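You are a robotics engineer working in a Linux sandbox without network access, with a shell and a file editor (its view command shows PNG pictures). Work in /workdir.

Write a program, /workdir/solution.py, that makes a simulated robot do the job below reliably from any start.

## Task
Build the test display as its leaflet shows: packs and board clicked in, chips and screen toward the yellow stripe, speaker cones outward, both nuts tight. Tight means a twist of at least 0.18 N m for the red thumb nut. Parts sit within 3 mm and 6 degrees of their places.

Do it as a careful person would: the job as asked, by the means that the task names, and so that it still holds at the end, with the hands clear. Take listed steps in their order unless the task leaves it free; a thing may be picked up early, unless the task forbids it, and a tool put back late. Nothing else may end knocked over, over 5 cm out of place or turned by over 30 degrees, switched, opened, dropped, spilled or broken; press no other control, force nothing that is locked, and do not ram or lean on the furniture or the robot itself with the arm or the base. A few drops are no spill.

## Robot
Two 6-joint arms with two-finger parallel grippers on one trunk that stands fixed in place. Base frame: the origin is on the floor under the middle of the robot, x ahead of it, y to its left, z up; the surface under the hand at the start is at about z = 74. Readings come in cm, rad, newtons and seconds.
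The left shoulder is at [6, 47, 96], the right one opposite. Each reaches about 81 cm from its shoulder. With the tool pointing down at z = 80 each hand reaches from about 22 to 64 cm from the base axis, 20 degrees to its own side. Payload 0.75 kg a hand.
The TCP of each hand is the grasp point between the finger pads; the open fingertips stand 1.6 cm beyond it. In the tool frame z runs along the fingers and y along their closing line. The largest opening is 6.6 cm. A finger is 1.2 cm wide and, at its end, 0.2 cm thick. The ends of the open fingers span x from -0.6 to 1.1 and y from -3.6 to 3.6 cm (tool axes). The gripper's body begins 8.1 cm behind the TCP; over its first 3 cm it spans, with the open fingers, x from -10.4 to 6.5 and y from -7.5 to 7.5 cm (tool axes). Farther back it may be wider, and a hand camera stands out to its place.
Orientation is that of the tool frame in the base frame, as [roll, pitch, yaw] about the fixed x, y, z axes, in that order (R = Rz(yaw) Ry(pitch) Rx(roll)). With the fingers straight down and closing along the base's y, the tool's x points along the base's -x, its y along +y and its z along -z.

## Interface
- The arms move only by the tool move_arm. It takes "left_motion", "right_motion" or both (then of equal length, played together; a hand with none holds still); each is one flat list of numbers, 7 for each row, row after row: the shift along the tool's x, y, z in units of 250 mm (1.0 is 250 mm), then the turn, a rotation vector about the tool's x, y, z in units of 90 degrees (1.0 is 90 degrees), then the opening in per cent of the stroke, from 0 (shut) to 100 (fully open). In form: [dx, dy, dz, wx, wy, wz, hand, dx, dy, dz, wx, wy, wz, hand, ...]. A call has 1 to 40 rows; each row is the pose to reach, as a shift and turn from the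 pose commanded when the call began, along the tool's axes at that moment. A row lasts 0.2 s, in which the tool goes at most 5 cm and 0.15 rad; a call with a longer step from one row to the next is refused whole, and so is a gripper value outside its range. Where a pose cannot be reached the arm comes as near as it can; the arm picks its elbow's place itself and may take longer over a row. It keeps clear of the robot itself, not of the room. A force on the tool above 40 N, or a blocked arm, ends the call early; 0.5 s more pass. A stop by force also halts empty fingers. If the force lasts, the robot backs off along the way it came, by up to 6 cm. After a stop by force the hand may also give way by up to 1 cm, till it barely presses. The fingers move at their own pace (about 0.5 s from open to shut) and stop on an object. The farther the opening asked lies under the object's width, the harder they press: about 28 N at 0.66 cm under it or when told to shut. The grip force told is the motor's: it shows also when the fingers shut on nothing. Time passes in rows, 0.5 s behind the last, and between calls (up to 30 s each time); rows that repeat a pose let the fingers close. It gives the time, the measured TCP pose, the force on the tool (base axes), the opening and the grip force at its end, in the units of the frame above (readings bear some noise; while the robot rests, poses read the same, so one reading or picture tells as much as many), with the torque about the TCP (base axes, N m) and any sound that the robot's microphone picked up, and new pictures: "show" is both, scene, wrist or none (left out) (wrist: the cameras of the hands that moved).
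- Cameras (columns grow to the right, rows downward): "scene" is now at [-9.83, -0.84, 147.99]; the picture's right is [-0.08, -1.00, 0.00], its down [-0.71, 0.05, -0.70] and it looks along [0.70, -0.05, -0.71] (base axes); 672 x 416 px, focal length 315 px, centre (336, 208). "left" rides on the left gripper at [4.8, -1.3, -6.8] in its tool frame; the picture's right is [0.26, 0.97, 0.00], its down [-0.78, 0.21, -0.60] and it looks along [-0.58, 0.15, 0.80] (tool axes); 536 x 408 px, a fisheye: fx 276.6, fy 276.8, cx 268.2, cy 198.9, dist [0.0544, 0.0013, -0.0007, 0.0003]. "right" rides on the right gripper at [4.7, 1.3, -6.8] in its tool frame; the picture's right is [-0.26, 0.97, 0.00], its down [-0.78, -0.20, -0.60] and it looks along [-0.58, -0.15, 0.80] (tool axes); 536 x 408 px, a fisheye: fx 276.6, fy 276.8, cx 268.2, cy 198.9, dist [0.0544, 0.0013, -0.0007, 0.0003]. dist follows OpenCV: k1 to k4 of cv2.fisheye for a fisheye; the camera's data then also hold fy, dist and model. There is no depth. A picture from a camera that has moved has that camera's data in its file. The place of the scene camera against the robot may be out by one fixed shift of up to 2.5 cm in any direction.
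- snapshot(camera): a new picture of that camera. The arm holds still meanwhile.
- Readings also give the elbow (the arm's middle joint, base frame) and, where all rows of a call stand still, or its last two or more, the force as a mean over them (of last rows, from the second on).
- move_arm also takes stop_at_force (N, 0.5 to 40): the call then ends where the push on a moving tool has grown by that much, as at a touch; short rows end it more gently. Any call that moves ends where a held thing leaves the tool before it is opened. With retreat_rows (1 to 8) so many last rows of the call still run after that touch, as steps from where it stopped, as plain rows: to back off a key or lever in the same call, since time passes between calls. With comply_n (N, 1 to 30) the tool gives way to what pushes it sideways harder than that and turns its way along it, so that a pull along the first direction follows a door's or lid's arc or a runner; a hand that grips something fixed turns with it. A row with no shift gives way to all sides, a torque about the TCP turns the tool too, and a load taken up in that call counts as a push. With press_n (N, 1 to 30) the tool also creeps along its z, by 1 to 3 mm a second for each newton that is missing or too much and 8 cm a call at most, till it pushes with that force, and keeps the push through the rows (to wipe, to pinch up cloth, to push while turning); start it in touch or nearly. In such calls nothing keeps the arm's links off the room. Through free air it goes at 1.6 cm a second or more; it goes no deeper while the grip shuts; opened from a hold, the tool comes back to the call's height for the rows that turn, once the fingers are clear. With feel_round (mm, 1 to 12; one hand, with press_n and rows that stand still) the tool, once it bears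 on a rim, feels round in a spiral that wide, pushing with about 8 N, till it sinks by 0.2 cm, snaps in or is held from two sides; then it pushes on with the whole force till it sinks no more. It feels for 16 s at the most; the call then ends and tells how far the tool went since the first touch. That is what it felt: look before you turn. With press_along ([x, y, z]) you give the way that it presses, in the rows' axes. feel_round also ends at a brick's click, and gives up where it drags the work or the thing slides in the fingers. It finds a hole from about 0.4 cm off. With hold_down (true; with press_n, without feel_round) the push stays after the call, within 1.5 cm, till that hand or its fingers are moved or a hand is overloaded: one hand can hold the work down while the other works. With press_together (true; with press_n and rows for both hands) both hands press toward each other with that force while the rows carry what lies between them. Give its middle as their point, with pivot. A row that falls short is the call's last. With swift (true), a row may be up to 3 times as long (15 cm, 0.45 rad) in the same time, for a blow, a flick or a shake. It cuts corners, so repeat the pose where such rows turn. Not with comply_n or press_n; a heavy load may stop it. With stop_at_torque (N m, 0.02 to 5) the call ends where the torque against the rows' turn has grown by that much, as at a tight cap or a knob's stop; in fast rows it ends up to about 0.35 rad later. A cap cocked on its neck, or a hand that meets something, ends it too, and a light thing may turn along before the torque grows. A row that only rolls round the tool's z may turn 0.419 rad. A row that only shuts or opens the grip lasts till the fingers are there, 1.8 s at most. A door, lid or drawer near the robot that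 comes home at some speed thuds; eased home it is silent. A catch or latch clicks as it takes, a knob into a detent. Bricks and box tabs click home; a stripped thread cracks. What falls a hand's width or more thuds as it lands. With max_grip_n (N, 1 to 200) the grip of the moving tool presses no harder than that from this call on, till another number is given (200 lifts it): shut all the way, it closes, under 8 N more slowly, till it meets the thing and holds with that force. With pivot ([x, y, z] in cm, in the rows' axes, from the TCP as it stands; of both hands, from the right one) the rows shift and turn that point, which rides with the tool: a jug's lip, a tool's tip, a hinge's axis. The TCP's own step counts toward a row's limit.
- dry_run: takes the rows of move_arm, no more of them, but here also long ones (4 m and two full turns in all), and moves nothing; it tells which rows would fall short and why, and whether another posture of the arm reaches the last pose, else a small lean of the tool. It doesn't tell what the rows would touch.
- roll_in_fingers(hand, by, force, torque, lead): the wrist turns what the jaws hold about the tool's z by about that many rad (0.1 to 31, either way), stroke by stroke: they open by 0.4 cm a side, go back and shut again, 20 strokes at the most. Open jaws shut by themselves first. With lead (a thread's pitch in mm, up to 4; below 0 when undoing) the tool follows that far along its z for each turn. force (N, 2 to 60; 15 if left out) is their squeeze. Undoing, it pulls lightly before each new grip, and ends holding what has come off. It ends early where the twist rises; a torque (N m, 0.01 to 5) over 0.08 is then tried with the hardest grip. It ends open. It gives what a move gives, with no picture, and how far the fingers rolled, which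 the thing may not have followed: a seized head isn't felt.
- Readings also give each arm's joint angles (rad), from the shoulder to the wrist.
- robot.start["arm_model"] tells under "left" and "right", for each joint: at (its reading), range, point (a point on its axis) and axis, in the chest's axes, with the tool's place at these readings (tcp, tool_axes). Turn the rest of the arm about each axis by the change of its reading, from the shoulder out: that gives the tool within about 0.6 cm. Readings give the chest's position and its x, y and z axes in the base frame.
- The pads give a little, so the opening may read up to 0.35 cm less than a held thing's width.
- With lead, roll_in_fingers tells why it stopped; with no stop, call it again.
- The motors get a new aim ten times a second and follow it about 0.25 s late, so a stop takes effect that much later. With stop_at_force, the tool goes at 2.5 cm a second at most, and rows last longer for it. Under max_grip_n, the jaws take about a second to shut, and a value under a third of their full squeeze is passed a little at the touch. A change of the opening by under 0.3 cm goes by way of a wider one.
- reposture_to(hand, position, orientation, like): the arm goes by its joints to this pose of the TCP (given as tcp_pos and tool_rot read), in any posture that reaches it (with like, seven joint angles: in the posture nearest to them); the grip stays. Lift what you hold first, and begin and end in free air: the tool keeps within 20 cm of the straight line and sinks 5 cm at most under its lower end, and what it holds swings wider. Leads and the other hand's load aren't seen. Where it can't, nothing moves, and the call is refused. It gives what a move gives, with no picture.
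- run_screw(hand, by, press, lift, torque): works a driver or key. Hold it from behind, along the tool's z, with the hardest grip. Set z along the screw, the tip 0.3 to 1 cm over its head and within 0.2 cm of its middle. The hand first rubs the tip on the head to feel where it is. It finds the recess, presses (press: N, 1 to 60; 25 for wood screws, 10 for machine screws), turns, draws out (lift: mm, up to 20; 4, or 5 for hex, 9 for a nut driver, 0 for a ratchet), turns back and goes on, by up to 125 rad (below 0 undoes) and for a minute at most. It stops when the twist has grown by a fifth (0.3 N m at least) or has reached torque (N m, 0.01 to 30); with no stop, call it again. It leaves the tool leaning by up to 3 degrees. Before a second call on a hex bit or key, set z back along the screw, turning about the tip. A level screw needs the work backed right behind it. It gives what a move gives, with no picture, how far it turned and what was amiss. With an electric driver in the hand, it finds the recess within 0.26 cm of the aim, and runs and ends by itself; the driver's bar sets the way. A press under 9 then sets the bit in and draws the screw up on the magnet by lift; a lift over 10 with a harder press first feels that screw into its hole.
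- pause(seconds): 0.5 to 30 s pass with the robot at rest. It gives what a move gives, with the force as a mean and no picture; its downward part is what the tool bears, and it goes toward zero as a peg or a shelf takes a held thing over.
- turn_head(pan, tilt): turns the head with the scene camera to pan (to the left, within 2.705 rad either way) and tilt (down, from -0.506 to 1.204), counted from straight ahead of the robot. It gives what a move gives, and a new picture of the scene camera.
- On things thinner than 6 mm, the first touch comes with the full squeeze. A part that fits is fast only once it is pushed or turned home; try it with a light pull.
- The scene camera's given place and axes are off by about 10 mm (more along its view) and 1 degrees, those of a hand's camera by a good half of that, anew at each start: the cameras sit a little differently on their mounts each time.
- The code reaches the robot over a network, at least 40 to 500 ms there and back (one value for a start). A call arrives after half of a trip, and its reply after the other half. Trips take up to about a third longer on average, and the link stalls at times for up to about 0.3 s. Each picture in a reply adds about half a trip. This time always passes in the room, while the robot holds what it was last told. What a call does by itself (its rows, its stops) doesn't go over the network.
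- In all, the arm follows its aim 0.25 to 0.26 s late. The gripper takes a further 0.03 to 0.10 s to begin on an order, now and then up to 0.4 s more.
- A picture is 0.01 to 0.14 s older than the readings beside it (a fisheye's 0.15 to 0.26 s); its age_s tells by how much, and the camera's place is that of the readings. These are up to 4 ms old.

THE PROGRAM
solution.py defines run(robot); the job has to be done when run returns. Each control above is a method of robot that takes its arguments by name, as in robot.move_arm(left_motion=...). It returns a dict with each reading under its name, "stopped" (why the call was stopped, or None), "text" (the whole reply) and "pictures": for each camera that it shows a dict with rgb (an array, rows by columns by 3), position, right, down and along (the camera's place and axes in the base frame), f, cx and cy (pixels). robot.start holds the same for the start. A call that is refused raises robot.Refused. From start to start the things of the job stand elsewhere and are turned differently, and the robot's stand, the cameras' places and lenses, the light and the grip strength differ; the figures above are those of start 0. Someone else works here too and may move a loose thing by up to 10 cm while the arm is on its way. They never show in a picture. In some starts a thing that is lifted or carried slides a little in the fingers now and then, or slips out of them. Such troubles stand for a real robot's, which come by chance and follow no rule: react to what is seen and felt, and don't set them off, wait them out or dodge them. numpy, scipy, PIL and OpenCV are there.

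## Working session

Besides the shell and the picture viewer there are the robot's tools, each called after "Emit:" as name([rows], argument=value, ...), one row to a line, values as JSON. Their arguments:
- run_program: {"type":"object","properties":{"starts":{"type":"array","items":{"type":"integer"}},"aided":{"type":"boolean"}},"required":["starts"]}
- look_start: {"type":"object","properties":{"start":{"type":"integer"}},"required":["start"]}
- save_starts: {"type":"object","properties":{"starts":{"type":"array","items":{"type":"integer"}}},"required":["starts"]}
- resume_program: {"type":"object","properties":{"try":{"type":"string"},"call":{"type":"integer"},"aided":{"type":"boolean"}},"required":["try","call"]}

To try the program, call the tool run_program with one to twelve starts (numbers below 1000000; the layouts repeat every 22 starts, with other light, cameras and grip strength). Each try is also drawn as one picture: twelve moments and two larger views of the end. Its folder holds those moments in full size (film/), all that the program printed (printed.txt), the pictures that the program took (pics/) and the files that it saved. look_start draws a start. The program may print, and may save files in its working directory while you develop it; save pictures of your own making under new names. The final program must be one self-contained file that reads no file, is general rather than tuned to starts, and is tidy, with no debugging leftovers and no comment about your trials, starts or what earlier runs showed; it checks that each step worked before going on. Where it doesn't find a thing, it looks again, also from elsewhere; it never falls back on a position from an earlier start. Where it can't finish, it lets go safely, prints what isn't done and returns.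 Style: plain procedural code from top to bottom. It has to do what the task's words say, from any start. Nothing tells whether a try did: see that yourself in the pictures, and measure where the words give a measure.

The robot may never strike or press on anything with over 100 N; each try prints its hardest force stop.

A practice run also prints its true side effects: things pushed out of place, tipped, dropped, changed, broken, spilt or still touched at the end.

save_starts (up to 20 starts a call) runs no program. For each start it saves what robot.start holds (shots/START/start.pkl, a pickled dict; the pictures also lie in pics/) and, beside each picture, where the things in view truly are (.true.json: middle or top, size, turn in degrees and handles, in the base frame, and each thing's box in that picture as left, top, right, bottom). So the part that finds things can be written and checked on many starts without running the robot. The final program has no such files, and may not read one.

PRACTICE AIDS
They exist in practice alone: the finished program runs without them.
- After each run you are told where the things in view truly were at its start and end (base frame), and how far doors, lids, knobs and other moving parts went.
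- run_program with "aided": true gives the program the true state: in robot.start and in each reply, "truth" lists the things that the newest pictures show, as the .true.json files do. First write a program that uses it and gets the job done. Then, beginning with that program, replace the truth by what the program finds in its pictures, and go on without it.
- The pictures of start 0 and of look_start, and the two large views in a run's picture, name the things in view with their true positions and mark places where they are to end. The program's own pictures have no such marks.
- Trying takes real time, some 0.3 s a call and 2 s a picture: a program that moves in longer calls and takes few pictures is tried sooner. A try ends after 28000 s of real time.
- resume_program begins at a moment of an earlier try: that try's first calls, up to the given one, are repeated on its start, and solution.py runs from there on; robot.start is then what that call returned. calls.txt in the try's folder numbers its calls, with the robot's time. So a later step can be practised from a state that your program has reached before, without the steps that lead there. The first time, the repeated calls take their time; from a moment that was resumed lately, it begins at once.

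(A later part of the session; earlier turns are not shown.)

Emit:
run_program(starts=[33,23,22,25,36])

```text
start 33: the program ran to its end; ended at 890 s after 502 calls; force stops 0; side effects: none; picture: runs/012_start33/film.png
truly, at the start (base frame, cm): screen panel middle [30.9, 18.0, 78.6], turned -95.0 degrees; back wall middle [51.8, 16.3, 78.6], turned -95.0 degrees; display lid middle [51.9, -6.5, 76.7], turned -82.0 degrees; slotted post middle [49.5, -20.2, 78.8], turned -89.0 degrees; slotted post middle [49.7, -27.2, 78.8], turned -89.0 degrees; slotted post middle [55.0, -20.1, 78.8], turned -89.0 degrees; slotted post middle [55.2, -27.1, 78.8], turned -89.0 degrees; speaker plate middle [45.5, 20.9, 78.6], turned -95.0 degrees; speaker plate middle [44.9, 12.8, 78.6], turned -95.0 degrees; driver board middle [37.6, 17.5, 77.9], turned -95.0 degrees; battery pack middle [42.0, -20.3, 77.9], turned -89.0 degrees; red thumb nut middle [32.8, -22.0, 75.3], turned -15.0 degrees; battery pack middle [42.2, -27.5, 77.9], turned -89.0 degrees; red thumb nut middle [37.8, -29.4, 75.3], turned 109.0 degrees; post board middle [44.6, -23.8, 75.2], turned -89.0 degrees; panel rack middle [41.4, 17.2, 74.8], turned -95.0 degrees
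truly, at the end (base frame, cm): screen panel middle [30.9, 18.0, 78.6], turned -95.0 degrees; back wall middle [51.8, 16.3, 78.6], turned -95.0 degrees; display lid middle [51.9, -6.5, 76.7], turned -82.0 degrees; slotted post middle [49.4, -20.2, 78.8], turned -88.0 degrees; slotted post middle [49.6, -27.2, 78.8], turned -88.0 degrees; slotted post middle [54.9, -20.1, 78.8], turned -88.0 degrees; slotted post middle [55.2, -27.1, 78.8], turned -88.0 degrees; speaker plate middle [45.5, 20.9, 78.6], turned -95.0 degrees; speaker plate middle [44.9, 12.8, 78.6], turned -95.0 degrees; driver board middle [37.6, 17.5, 77.9], turned -95.0 degrees; battery pack middle [36.1, -2.4, 78.6], turned -93.0 degrees; red thumb nut middle [32.8, -22.1, 75.3], turned -15.0 degrees; battery pack middle [27.4, 4.7, 75.9], turned -85.0 degrees; red thumb nut middle [37.8, -29.5, 75.3], turned 109.0 degrees; panel rack middle [41.4, 17.2, 74.8], turned -95.0 degrees; clean filter middle [31.0, 34.7, 77.1], turned 90.0 degrees
right pack: the pack does not go in
right pack: the pack does not go in
right pack: the pack does not go in
right pack: the pack is not where it was
['left pack'] 502 890

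start 23: the program ran to its end; ended at 712 s after 403 calls; force stops 1, the hardest at 40 N; side effects: none; picture: runs/012_start23/film.png
truly, at the start (base frame, cm): screen panel middle [31.6, 23.0, 78.6], turned -93.0 degrees; back wall middle [52.6, 21.8, 78.6], turned -93.0 degrees; display lid middle [56.3, -1.8, 76.7], turned -113.0 degrees; slotted post middle [51.9, -16.8, 78.8], turned -88.0 degrees; slotted post middle [52.2, -23.8, 78.8], turned -88.0 degrees; slotted post middle [57.4, -16.6, 78.8], turned -88.0 degrees; slotted post middle [57.7, -23.6, 78.8], turned -88.0 degrees; speaker plate middle [46.1, 26.2, 78.6], turned -93.0 degrees; speaker plate middle [45.7, 18.1, 78.6], turned -93.0 degrees; driver board middle [38.3, 22.6, 77.9], turned -93.0 degrees; battery pack middle [44.4, -16.9, 77.9], turned -88.0 degrees; red thumb nut middle [38.3, -19.3, 75.3], turned -13.0 degrees; battery pack middle [44.7, -24.1, 77.9], turned -88.0 degrees; red thumb nut middle [39.2, -26.3, 75.3], turned -139.0 degrees; display base middle [40.5, 0.5, 79.8], turned -90.0 degrees; panel rack middle [42.1, 22.4, 74.8], turned -93.0 degrees
truly, at the end (base frame, cm): screen panel middle [31.6, 23.0, 78.6], turned -93.0 degrees; back wall middle [52.6, 21.8, 78.6], turned -93.0 degrees; display lid middle [56.3, -1.8, 76.7], turned -113.0 degrees; slotted post middle [51.8, -16.8, 78.8], turned -88.0 degrees; slotted post middle [52.1, -23.8, 78.8], turned -88.0 degrees; slotted post middle [57.3, -16.6, 78.8], turned -88.0 degrees; slotted post middle [57.6, -23.6, 78.8], turned -88.0 degrees; speaker plate middle [46.1, 26.2, 78.6], turned -93.0 degrees; speaker plate middle [45.7, 18.1, 78.6], turned -93.0 degrees; driver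 board middle [38.3, 22.6, 77.9], turned -93.0 degrees; battery pack middle [30.4, 1.1, 75.9], turned 72.0 degrees; red thumb nut middle [38.2, -19.4, 75.3], turned -13.0 degrees; battery pack middle [40.3, 0.8, 78.6], turned -89.0 degrees; red thumb nut middle [39.2, -26.4, 75.3], turned -139.0 degrees; post board middle [47.0, -20.5, 75.2], turned -88.0 degrees; display base middle [39.3, -1.8, 79.8], turned -89.0 degrees
left pack: the pack does not go in
left pack: the pack does not go in
right pack: the pack is not where it was
['left pack'] 403 712

start 22: the program ran to its end; ended at 1836 s after 998 calls; force stops 0; side effects: none; picture: runs/012_start22/film.png
truly, at the start (base frame, cm): screen panel middle [29.2, 28.7, 78.6], turned -90.0 degrees; back wall middle [50.2, 28.7, 78.6], turned -90.0 degrees; display lid middle [53.4, 9.6, 76.7], turned -94.0 degrees; slotted post middle [47.4, -6.1, 78.8], turned -96.0 degrees; slotted post middle [46.6, -13.1, 78.8], turned -96.0 degrees; slotted post middle [52.8, -6.7, 78.8], turned -96.0 degrees; slotted post middle [52.0, -13.7, 78.8], turned -96.0 degrees; speaker plate middle [43.5, 32.8, 78.6], turned -90.0 degrees; speaker plate middle [43.5, 24.6, 78.6], turned -90.0 degrees; driver board middle [35.9, 28.7, 77.9], turned -90.0 degrees; battery pack middle [39.9, -5.2, 77.9], turned -96.0 degrees; red thumb nut middle [30.6, -6.0, 75.3], turned -165.0 degrees; battery pack middle [39.1, -12.3, 77.9], turned -96.0 degrees; red thumb nut middle [32.1, -13.7, 75.3], turned -157.0 degrees; post board middle [42.0, -9.0, 75.2], turned -96.0 degrees; display base middle [40.5, 10.5, 79.8], turned -90.0 degrees
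truly, at the end (base frame, cm): screen panel middle [29.0, 28.7, 78.6], turned -90.0 degrees; back wall middle [50.2, 28.7, 78.6], turned -90.0 degrees; display lid middle [53.4, 9.6, 76.7], turned -94.0 degrees; slotted post middle [47.3, -6.1, 78.8], turned -97.0 degrees; slotted post middle [46.5, -13.1, 78.8], turned -97.0 degrees; slotted post middle [52.8, -6.7, 78.8], turned -97.0 degrees; slotted post middle [52.0, -13.7, 78.8], turned -97.0 degrees; speaker plate middle [43.5, 32.8, 78.6], turned -90.0 degrees; speaker plate middle [43.5, 24.6, 78.6], turned -90.0 degrees; driver board middle [32.6, 29.2, 75.1], turned -90.0 degrees; battery pack middle [40.7, 8.6, 78.6], turned 90.0 degrees; red thumb nut middle [30.5, -5.9, 75.3], turned -166.0 degrees; battery pack middle [40.7, 13.8, 78.6], turned -90.0 degrees; red thumb nut middle [32.1, -13.6, 75.3], turned -157.0 degrees; panel rack middle [39.7, 28.7, 74.8], turned -90.0 degrees; clean filter middle [36.0, 49.7, 77.1], turned 90.0 degrees
left pack: the pack does not go in
left pack: the pack does not go in
left pack: the pack does not go in
left pack: the pack does not go in
right pack: the pack does not go in
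right pack: the pack does not go in
driver board: the board does not go in
driver board: the board is not where it was
driver board: the board is not where it was
driver board: the board is not where it was
driver board: the board is not where it was
['right pack'] 998 1836

start 25: the program ran to its end; ended at 539 s after 261 calls; force stops 0; side effects: none; picture: runs/012_start25/film.png
truly, at the start (base frame, cm): screen panel middle [34.9, 13.1, 78.6], turned -89.0 degrees; back wall middle [55.9, 13.4, 78.6], turned -89.0 degrees; display lid middle [53.0, -9.6, 76.7], turned -96.0 degrees; slotted post middle [50.6, -25.7, 78.8], turned -89.0 degrees; slotted post middle [50.8, -32.7, 78.8], turned -89.0 degrees; slotted post middle [56.1, -25.6, 78.8], turned -89.0 degrees; slotted post middle [56.3, -32.6, 78.8], turned -89.0 degrees; speaker plate middle [49.2, 17.4, 78.6], turned -89.0 degrees; speaker plate middle [49.3, 9.2, 78.6], turned -89.0 degrees; driver board middle [41.6, 13.2, 77.9], turned -89.0 degrees; battery pack middle [36.5, -22.7, 75.6], turned 96.0 degrees; red thumb nut middle [36.1, -26.1, 75.3], turned 91.0 degrees; battery pack middle [43.3, -33.0, 77.9], turned -89.0 degrees; red thumb nut middle [36.3, -33.1, 75.3], turned 91.0 degrees; post board middle [45.7, -29.3, 75.2], turned -89.0 degrees; panel rack middle [45.4, 13.2, 74.8], turned -89.0 degrees
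truly, at the end (base frame, cm): screen panel middle [34.9, 13.1, 78.6], turned -89.0 degrees; back wall middle [55.9, 13.4, 78.6], turned -89.0 degrees; display lid middle [53.0, -9.6, 76.7], turned -96.0 degrees; slotted post middle [50.6, -25.7, 78.8], turned -89.0 degrees; slotted post middle [50.8, -32.7, 78.8], turned -89.0 degrees; slotted post middle [56.1, -25.6, 78.8], turned -89.0 degrees; slotted post middle [56.3, -32.6, 78.8], turned -89.0 degrees; speaker plate middle [49.2, 17.4, 78.6], turned -89.0 degrees; speaker plate middle [49.3, 9.2, 78.6], turned -89.0 degrees; driver board middle [41.6, 13.2, 77.9], turned -89.0 degrees; battery pack middle [29.6, 2.1, 75.0], turned 90.0 degrees; red thumb nut middle [29.9, -21.7, 74.7], turned -6.0 degrees; battery pack middle [41.6, -6.9, 78.6], turned -90.0 degrees; red thumb nut middle [36.3, -33.1, 75.3], turned 91.0 degrees; clean filter middle [36.0, 29.7, 77.1], turned 90.0 degrees; panel rack middle [45.4, 13.2, 74.8], turned -89.0 degrees
left pack: the pack is not where it was
right pack: the grip on the pack is amiss
right pack: the grip on the pack is amiss
right pack: the grip on the pack is amiss
right pack: the grip on the pack is amiss
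right pack: the grip on the pack is amiss
['left pack'] 261 539

start 36: the program ran to its end; ended at 1014 s after 555 calls; force stops 1, the hardest at 40 N; side effects: mo post1 on the floor; picture: runs/012_start36/film.png
truly, at the start (base frame, cm): screen panel middle [31.3, 25.4, 78.6], turned -93.0 degrees; back wall middle [52.3, 24.3, 78.6], turned -93.0 degrees; display lid middle [50.9, 3.4, 76.7], turned -95.0 degrees; slotted post middle [47.6, -11.9, 78.8], turned -92.0 degrees; slotted post middle [47.7, -19.0, 78.9], turned -94.0 degrees; slotted post middle [53.1, -12.1, 78.8], turned -92.0 degrees; slotted post middle [52.9, -19.1, 78.8], turned -92.0 degrees; speaker plate middle [45.8, 28.8, 78.6], turned -93.0 degrees; speaker plate middle [45.4, 20.6, 78.6], turned -93.0 degrees; driver board middle [38.0, 25.1, 77.9], turned -93.0 degrees; battery pack middle [40.1, -11.6, 77.9], turned -92.0 degrees; red thumb nut middle [32.6, -13.5, 75.3], turned 103.0 degrees; battery pack middle [43.8, -18.0, 77.7], turned 79.0 degrees; red thumb nut middle [32.9, -18.4, 75.3], turned 88.0 degrees; panel rack middle [41.8, 24.9, 74.8], turned -93.0 degrees; post board middle [42.5, -15.2, 75.2], turned -92.0 degrees
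truly, at the end (base frame, cm): screen panel middle [31.3, 25.4, 78.6], turned -93.0 degrees; back wall middle [52.2, 24.3, 78.6], turned -93.0 degrees; display lid middle [50.9, 3.4, 76.7], turned -95.0 degrees; slotted post middle [47.6, -11.9, 78.8], turned -92.0 degrees; slotted post middle [47.3, -34.0, 1.0], turned -13.0 degrees; slotted post middle [53.1, -12.1, 78.8], turned -92.0 degrees; slotted post middle [52.9, -19.1, 78.8], turned -92.0 degrees; speaker plate middle [45.8, 28.8, 78.6], turned -93.0 degrees; speaker plate middle [45.4, 20.6, 78.6], turned -93.0 degrees; driver board middle [33.0, 5.3, 79.1], turned -90.0 degrees; battery pack middle [35.7, 7.9, 78.6], turned -90.0 degrees; red thumb nut middle [32.6, -13.5, 75.3], turned 103.0 degrees; battery pack middle [35.6, 2.7, 78.6], turned 90.0 degrees; red thumb nut middle [32.9, -18.4, 75.3], turned 88.0 degrees; post board middle [42.5, -15.2, 75.2], turned -92.0 degrees; clean filter middle [31.0, 44.7, 77.1], turned 90.0 degrees
left pack: the right arm was stopped: stopped in row 2 (right hand): the force on the tool passed its limit at 40 N (the readings are from after the stop); the commanded pose is now the measured one
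right pack: the pack does not go in
back left post: the post is not seen in the hand
back left post: the post is not where it was
back left post: the post is not where it was
back left post: the post is not where it was
back left post: the post is not where it was
['driver board'] 555 1014
```

```bash
cd /workdir; ls; ls runs; wc -l src/*.py dev/*.py
```

```text
build.py
dev
fv.py
mont.py
pics
runs
shots
solution.py
src
src_v1
start0
v
003_start0
004_start0
005_start1
005_start11
005_start2
006_start12
006_start14
006_start17
006_start18
006_start3
007_start1
007_start2
008_start1
008_start2
009_start1
009_start2
009_start3
009_start4
010_start1
010_start10
010_start2
010_start4
011_start1
011_start11
011_start2
011_start9
012_start22
012_start23
012_start25
012_start33
012_start36
   131 src/a_geom.py
   121 src/b_solid.py
   121 src/c_parts.py
   250 src/d_vision.py
   124 src/e_calib.py
    53 src/f_room.py
   143 src/g_motion.py
   196 src/h_plan.py
   134 src/i_look.py
   222 src/j_find.py
   257 src/k_skills.py
    64 src/m_job.py
    38 dev/ba.py
    43 dev/data.py
    43 dev/exp1.py
    25 dev/exp2.py
    46 dev/exp3.py
    48 dev/exp4.py
    14 dev/exp5.py
    44 dev/fake.py
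    42 dev/lib.py
    64 dev/pm.py
    25 dev/rec.py
    80 dev/shim.py
    16 dev/t1.py
    31 dev/t10.py
    23 dev/t11.py
    23 dev/t12.py
    15 dev/t13.py
    18 dev/t14.py
    26 dev/t15.py
    13 dev/t16.py
    11 dev/t17.py
     8 dev/t18.py
    19 dev/t19.py
    12 dev/t2.py
    13 dev/t20.py
    28 dev/t21.py
    12 dev/t22.py
    15 dev/t3.py
    28 dev/t4.py
    12 dev/t5.py
    53 dev/t6.py
    32 dev/t7.py
     7 dev/t8.py
    30 dev/t9.py
  2773 total
```

```bash
cd /workdir; cat src/k_skills.py
```

```text
# ----------------------------------------------------------------------------------------------
# Taking a part
# ----------------------------------------------------------------------------------------------
def doubt_grip(job, arm, slide, pivot):
    """The pads centre a part and square it; it may only have slid along them and turned between them."""
    attend(job, arm.held, freedom([slide, 0.015, slide], [0.35, pivot, 0.25]), PAD)


def require(condition, trouble):
    if not condition:
        raise RuntimeError(trouble)


def way_up(T):
    """The direction nearest to straight up in which a tool at T can leave a part between its fingers."""
    return unit(EZ - T[2, 1] * T[:3, 1])


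def spot_part(job, arm, part):
    """Measures a part from the side before it is taken, and notes if it faces the other way."""
    if lean(part.T) > 12 * DEG:
        ways = freedom(0.3, 5)
    else:
        ways = freedom([0.45, 0.45, 0.1], {"nut": [5, 5, 0.1], "pack": [0.7, 0.7, 5]}.get(part.name, [0.5, 2, 3]), part.T)
    for rank in range(2):
        if look_at(job, arm, part, middle(part), (45, 60), rank=rank):
            attend(job, part, ways, middle(part))
            if measure(job, take_view(job, arm), part, 0.38):
                return True
    return False


def take(job, move):
    arm, grip, part, kind = move.arm, move.grip, move.part, KINDS[move.part.name]

    def above(height):
        return pose(way_up(part.T @ grip.loose) * height) @ part.T @ grip.loose

    park(job, other_arm(job, arm))
    require(spot_part(job, arm, part), f"the {part.name} is not where it was")
    reach = apply(part.T, part.shape.outline)[:, 2].max() - apply(above(0), PAD)[2] + 1.5
    travel(job, arm, above(reach + 1.8), 100)
    loosen(job, PART, freedom([0.06, 0.06, 0.03], 0.3))
    require(measure(job, take_view(job, arm), part, 0.3), f"the {part.name} is not where it was")
    room = room_for(job, hand_thing(arm, above(0), grip.width + 0.7), [part, part.home], 1.0)
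    arm.opening = (grip.width + np.clip(0.5 + room, 0.7, 1.3)) / 0.066
    glide(job, arm, above(reach), step=0.6, hold=1)
    settle(job, arm, above(reach), tolerance=0.15, height=0.4)
    glide(job, arm, above(0), step=0.6)
    settle(job, arm, above(0), tolerance=0.12, height=0.15)
    set_fingers(job, arm, 0, 4)
    slip = gap(inv(grip.loose), inv(tool_of(arm)) @ part.T)
    trace("gripped", arm.width, slip * [10, 10, 10, 57, 57, 57])
    arm.held, arm.grip, move.home, part.home = part, nudge(inv(grip.T), slip * [1, 0, 1, 0, 1, 0]), part.home, None
    require(abs(arm.width - grip.width + 0.08) < 0.35, f"the grip on the {part.name} is amiss")
    glide(job, arm, shift(z=move.start.rise + 0.3) @ tool_of(arm), step=0.6)
    trace("lifted", arm.width)
    require(abs(arm.width - grip.width + 0.08) < 0.3, f"the {part.name} slipped out")


def bring(job, arm, place, rank=0):
    """Carries the part to a place on the base, and sets the other hand's camera to watch it there."""
    T = job.base.T @ place
    if not rank:
        travel(job, arm, shift(z=1.6) @ T @ inv(arm.grip))
    lower = [hand_thing(arm, shift(z=z) @ T @ inv(arm.grip), 6.6) for z in (4, 0, -4, -KINDS[arm.held.name].drop)]
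    require(look_at(job, other_arm(job, arm), arm.held, T[:3, 3], (25, 40), lower, rank), "no place to watch from")


def check_held(job, arm, slide, pivot):
    """Measures the base and the held part with both hands' cameras; tells whether the part was seen."""
    doubt_grip(job, arm, slide, pivot)
    watched, own = take_view(job, other_arm(job, arm)), take_view(job, arm)
    based = measure(job, watched, job.base)
    place_view(job, own)
    if not (measure(job, own, job.base) | based):
        jostle_base(job, 0.6, 3.0)
        place_view(job, watched)
        require(measure(job, watched, job.base), "the base is not where it was")
    place_view(job, watched)
    seen = measure(job, watched, arm.held, 0.38)
    place_view(job, own)
    return (arm.held.name in ("nut", "lid") and measure(job, own, arm.held, 0.38)) or seen


def let_go(job, arm, width):
    part = arm.held
    set_fingers(job, arm, min(width + 0.7, 6.6))
    arm.held = job.part = None
    rise = apply(part.T, part.shape.outline)[:, 2].max() - apply(tool_of(arm), PAD)[2] + 4.0
    glide(job, arm, pose(way_up(tool_of(arm)) * rise) @ tool_of(arm), step=0.7)


# ----------------------------------------------------------------------------------------------
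# Putting a part in
# ----------------------------------------------------------------------------------------------
def bear(job, arm, point, steps):
    """Leads the held part through steps of (pose, force at a point of it, small slide), a row for each."""
    joints, loads = [], []
    for T, force, slide in steps:
        q, at = joints_for(arm, T @ inv(arm.grip)), apply(T, point)
        joints.append(q + fine_step(arm, q, at, slide + np.zeros(3)))
        loads.append(load_for(arm, q, at, force + np.zeros(3)))
    return follow(job, arm, joints, loads, hold=1)


def shares(count):
    return np.linspace(0, 1, count + 1)[1:]


def off_seat(part, goal, point=(0, 0, 0)):
    """How far a point of the part is from its seat, in the seat's axes."""
    return apply(inv(goal) @ part.T, point) - point


def hover(job, arm, place, point, tolerance=0.08):
    """Holds the part at a place on the base, measuring until it is known to be there."""
    def goal():
        return job.base.T @ place @ inv(arm.grip)

    slide, pivot, misses = 0.25, 3.0, 0
    glide(job, arm, goal(), step=0.5, hold=1)
    for attempt in range(5):
        settle(job, arm, goal(), apply(arm.grip, point), 0.3, 0.4)
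        before = arm.grip
        if not check_held(job, arm, slide, pivot):
            slide, pivot, misses = 0.7, 9.0, misses + 1
            require(misses < 3, f"the {arm.held.name} is not seen in the hand")
            if misses == 2:
                bring(job, arm, place, 1)
            continue
        trace("hover", attempt, off_seat(arm.held, job.base.T @ place, point) * 10, "grip", gap(before, arm.grip) * [10, 10, 10, 57, 57, 57])
        slide, pivot = 0.1, 1.0
        if norm(off_seat(arm.held, job.base.T @ place, point)) < 0.7 and norm(gap(before, arm.grip)[3:]) < 3 * DEG:
            break
    return settle(job, arm, goal(), apply(arm.grip, point), tolerance, 0.3)


def enter_by_corner(job, arm, seat, corner):
    """Dips the low corner of the leaning part in, draws it into the seat's corner and stands the part up there."""
    part, kind = arm.held, KINDS[arm.held.name]
    foot, inset = np.r_[kind.foot * corner, 0], np.r_[kind.inset * corner, 0]

    def at(depth, inward, leaning, twist=0.0):
        return job.base.T @ seat @ corner_pose(kind, corner, depth, inward, leaning, twist)

    if not hover(job, arm, seat @ hover_pose(kind, corner), foot):
        return False
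    trace("hovering", Corner(job, arm, seat, foot, corner))
    axes = (job.base.T @ seat)[:3, :3]
    pull, slide = axes @ np.r_[kind.pull * corner, 0], axes @ inset
    bear(job, arm, foot, [(at(-0.5 + 0.75 * s, 1, 1), 0, 0) for s in shares(5)])
    trace("touched", Corner(job, arm, seat, foot, corner))
    bear(job, arm, foot, [(at(0.25 + 0.25 * s, 1, 1), pull * s, slide * min(2 * s, 1)) for s in shares(10)])
    trace("drawn", Corner(job, arm, seat, foot, corner))
    bear(job, arm, foot, [(at(0.5, 1 - s, 1 - s), pull * (1 - 0.3 * s) - EZ * s, slide * (1 - s)) for s in shares(10)])
    trace("upright", Corner(job, arm, seat, foot, corner))
    deep = min(kind.drop, 1.2)
    bear(job, arm, foot, [(at(0.5 + (deep - 0.5) * s, 0, 0, kind.wiggle * np.sin(4 * np.pi * s)),
                           pull * 0.7 * (1 - s) - EZ * (1 + 2 * s * (deep == kind.drop)), 0) for s in shares(12)])
    trace("sunk", Corner(job, arm, seat, foot, corner))
    return off_seat(part, job.base.T @ seat)[2] < kind.drop - deep + 0.28


def enter_on_rods(job, arm, seat):
    """Lowers the part over the rods' pointed ends, trying again where it lands beside them."""
    part, kind = arm.held, KINDS[arm.held.name]

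    def move_to(height, count):
        off = gap(part.T, job.base.T @ seat @ shift(z=kind.drop + height))
        step, early = (fine_step(arm, arm.q, part.T[:3, 3], off[:3] * [k, k, 1 - k], off[5] * k) for k in (0, 1))
        follow(job, arm, [arm.aim + step * s + early * min(3 * s, 1) for s in shares(count)], hold=1)

    if not hover(job, arm, seat @ hover_pose(kind, None), np.zeros(3)):
        return False
    for peck in range(3):
        trace("hovering", off_seat(part, job.base.T @ seat) * 10 - [0, 0, kind.drop * 10], gap(job.base.T @ seat, part.T)[3:] / DEG)
        move_to(-0.8, 7)
        trace("sunk", off_seat(part, job.base.T @ seat) * 10 - [0, 0, kind.drop * 10], gap(job.base.T @ seat, part.T)[3:] / DEG)
        if off_seat(part, job.base.T @ seat)[2] < kind.drop - 0.45:
            return True
        move_to(0.6, 3)
    return False


def slide_home(job, arm, seat):
    """Lowers the part along its guides, stage by stage; tells whether it got to the bottom."""
    part, goal, stuck = arm.held, job.base.T @ seat, 0
    while stuck < 3:
        height = off_seat(part, goal)[2]
        low = max(height - 2.8, 0)
        wiggle = KINDS[part.name].wiggle * stuck
        bear(job, arm, np.zeros(3), [(goal @ pose((0, 0, height + (low - height) * s), rot(EZ * wiggle * DEG * np.sin(4 * np.pi * s))),
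                                      -EZ * 2.5 * s * (low == 0), 0) for s in shares(12 if stuck else 7)])
        trace("slid", off_seat(part, goal) * 10, gap(goal, part.T)[3:] / DEG, arm.width)
        if low == 0 and off_seat(part, goal)[2] < 0.27:
            return True
        stuck += off_seat(part, goal)[2] > low + (0.8 if low else 0)
    return False


def click_home(job, arm, seat):
    """Presses ever harder till the part is heard to snap in."""
    goal, last = job.base.T @ seat, 3.0
    for force in (8.0, 13.0, 18.0, 24.0):
        reply = bear(job, arm, np.zeros(3), [(goal, -EZ * (last + (force - last) * s), 0) for s in shares(3)])
        trace("pressed", force, off_seat(arm.held, goal) * 10, gap(goal, arm.held.T)[3:] / DEG, arm.width, reply[arm.name + "_ft_force"], "heard" in reply["text"])
        last = force
        if "snap" in reply["text"]:
            break
    bear(job, arm, np.zeros(3), [(goal, -EZ * last * (1 - s), 0) for s in shares(3)])
    return "snap" in reply["text"]


def put_in(job, move):
    """Seats the held part, trying again from above where it does not go in."""
    arm, kind, seat = move.arm, KINDS[move.part.name], move.goal.place
    corner = corner_for(job, arm, move.goal)
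    bring(job, arm, seat @ hover_pose(kind, corner))
    for attempt in range(6):
        done = enter_on_rods(job, arm, seat) if kind.foot is None else enter_by_corner(job, arm, seat, corner)
        if done:
            done = click_home(job, arm, seat) if kind.drop < 1 else slide_home(job, arm, seat @ shift(z=move.goal.short))
        jostle_base(job, 0.08, 0.5)
        trace("ATTEMPT", move.part.name, attempt, done)
        if done:
            return
        glide(job, arm, shift(z=kind.drop + 1.2 - off_seat(move.part, job.base.T @ seat)[2]) @ tool_of(arm), step=0.5)
    raise RuntimeError(f"the {move.part.name} does not go in")


def set_down(job, arm, place):
    """Lowers the held part till it bears lightly on what is under it."""
    T = job.base.T @ place
    glide(job, arm, shift(z=0.6) @ T @ inv(arm.grip), step=0.5)
    bear(job, arm, np.zeros(3), [(shift(z=0.6 - 0.6 * s) @ T, -EZ * 1.5 * s, 0) for s in shares(6)])
    trace("set down", off_seat(arm.held, T) * 10, gap(T, arm.held.T)[3:] / DEG)


def sits_right(job, arm, part, place):
    """Checks with both cameras that the part that was let go is in its place."""
    jostle_base(job, 0.05, 0.3)
    part.T, seen = job.base.T @ place, False
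    attend(job, part, freedom([0.15, 0.15, 0.3], 1.5), middle(part))
    for camera in (other_arm(job, arm), arm):
        view = take_view(job, camera)
        measure(job, view, job.base)
        seen |= measure(job, view, part, 0.35)
    off = gap(job.base.T @ place @ pose(part.shape.middle), part.T @ pose(part.shape.middle))
    trace("RELEASED", seen, off * [10, 10, 10, 57, 57, 57], "base", job.base.T[:2, 3], heading(job.base.T) / DEG)
    good = seen and norm(off[:3]) < 0.3 and norm(off[3:]) < 6 * DEG
    if good:
        part.T = job.base.T @ place
    job.part = None
    return good
```

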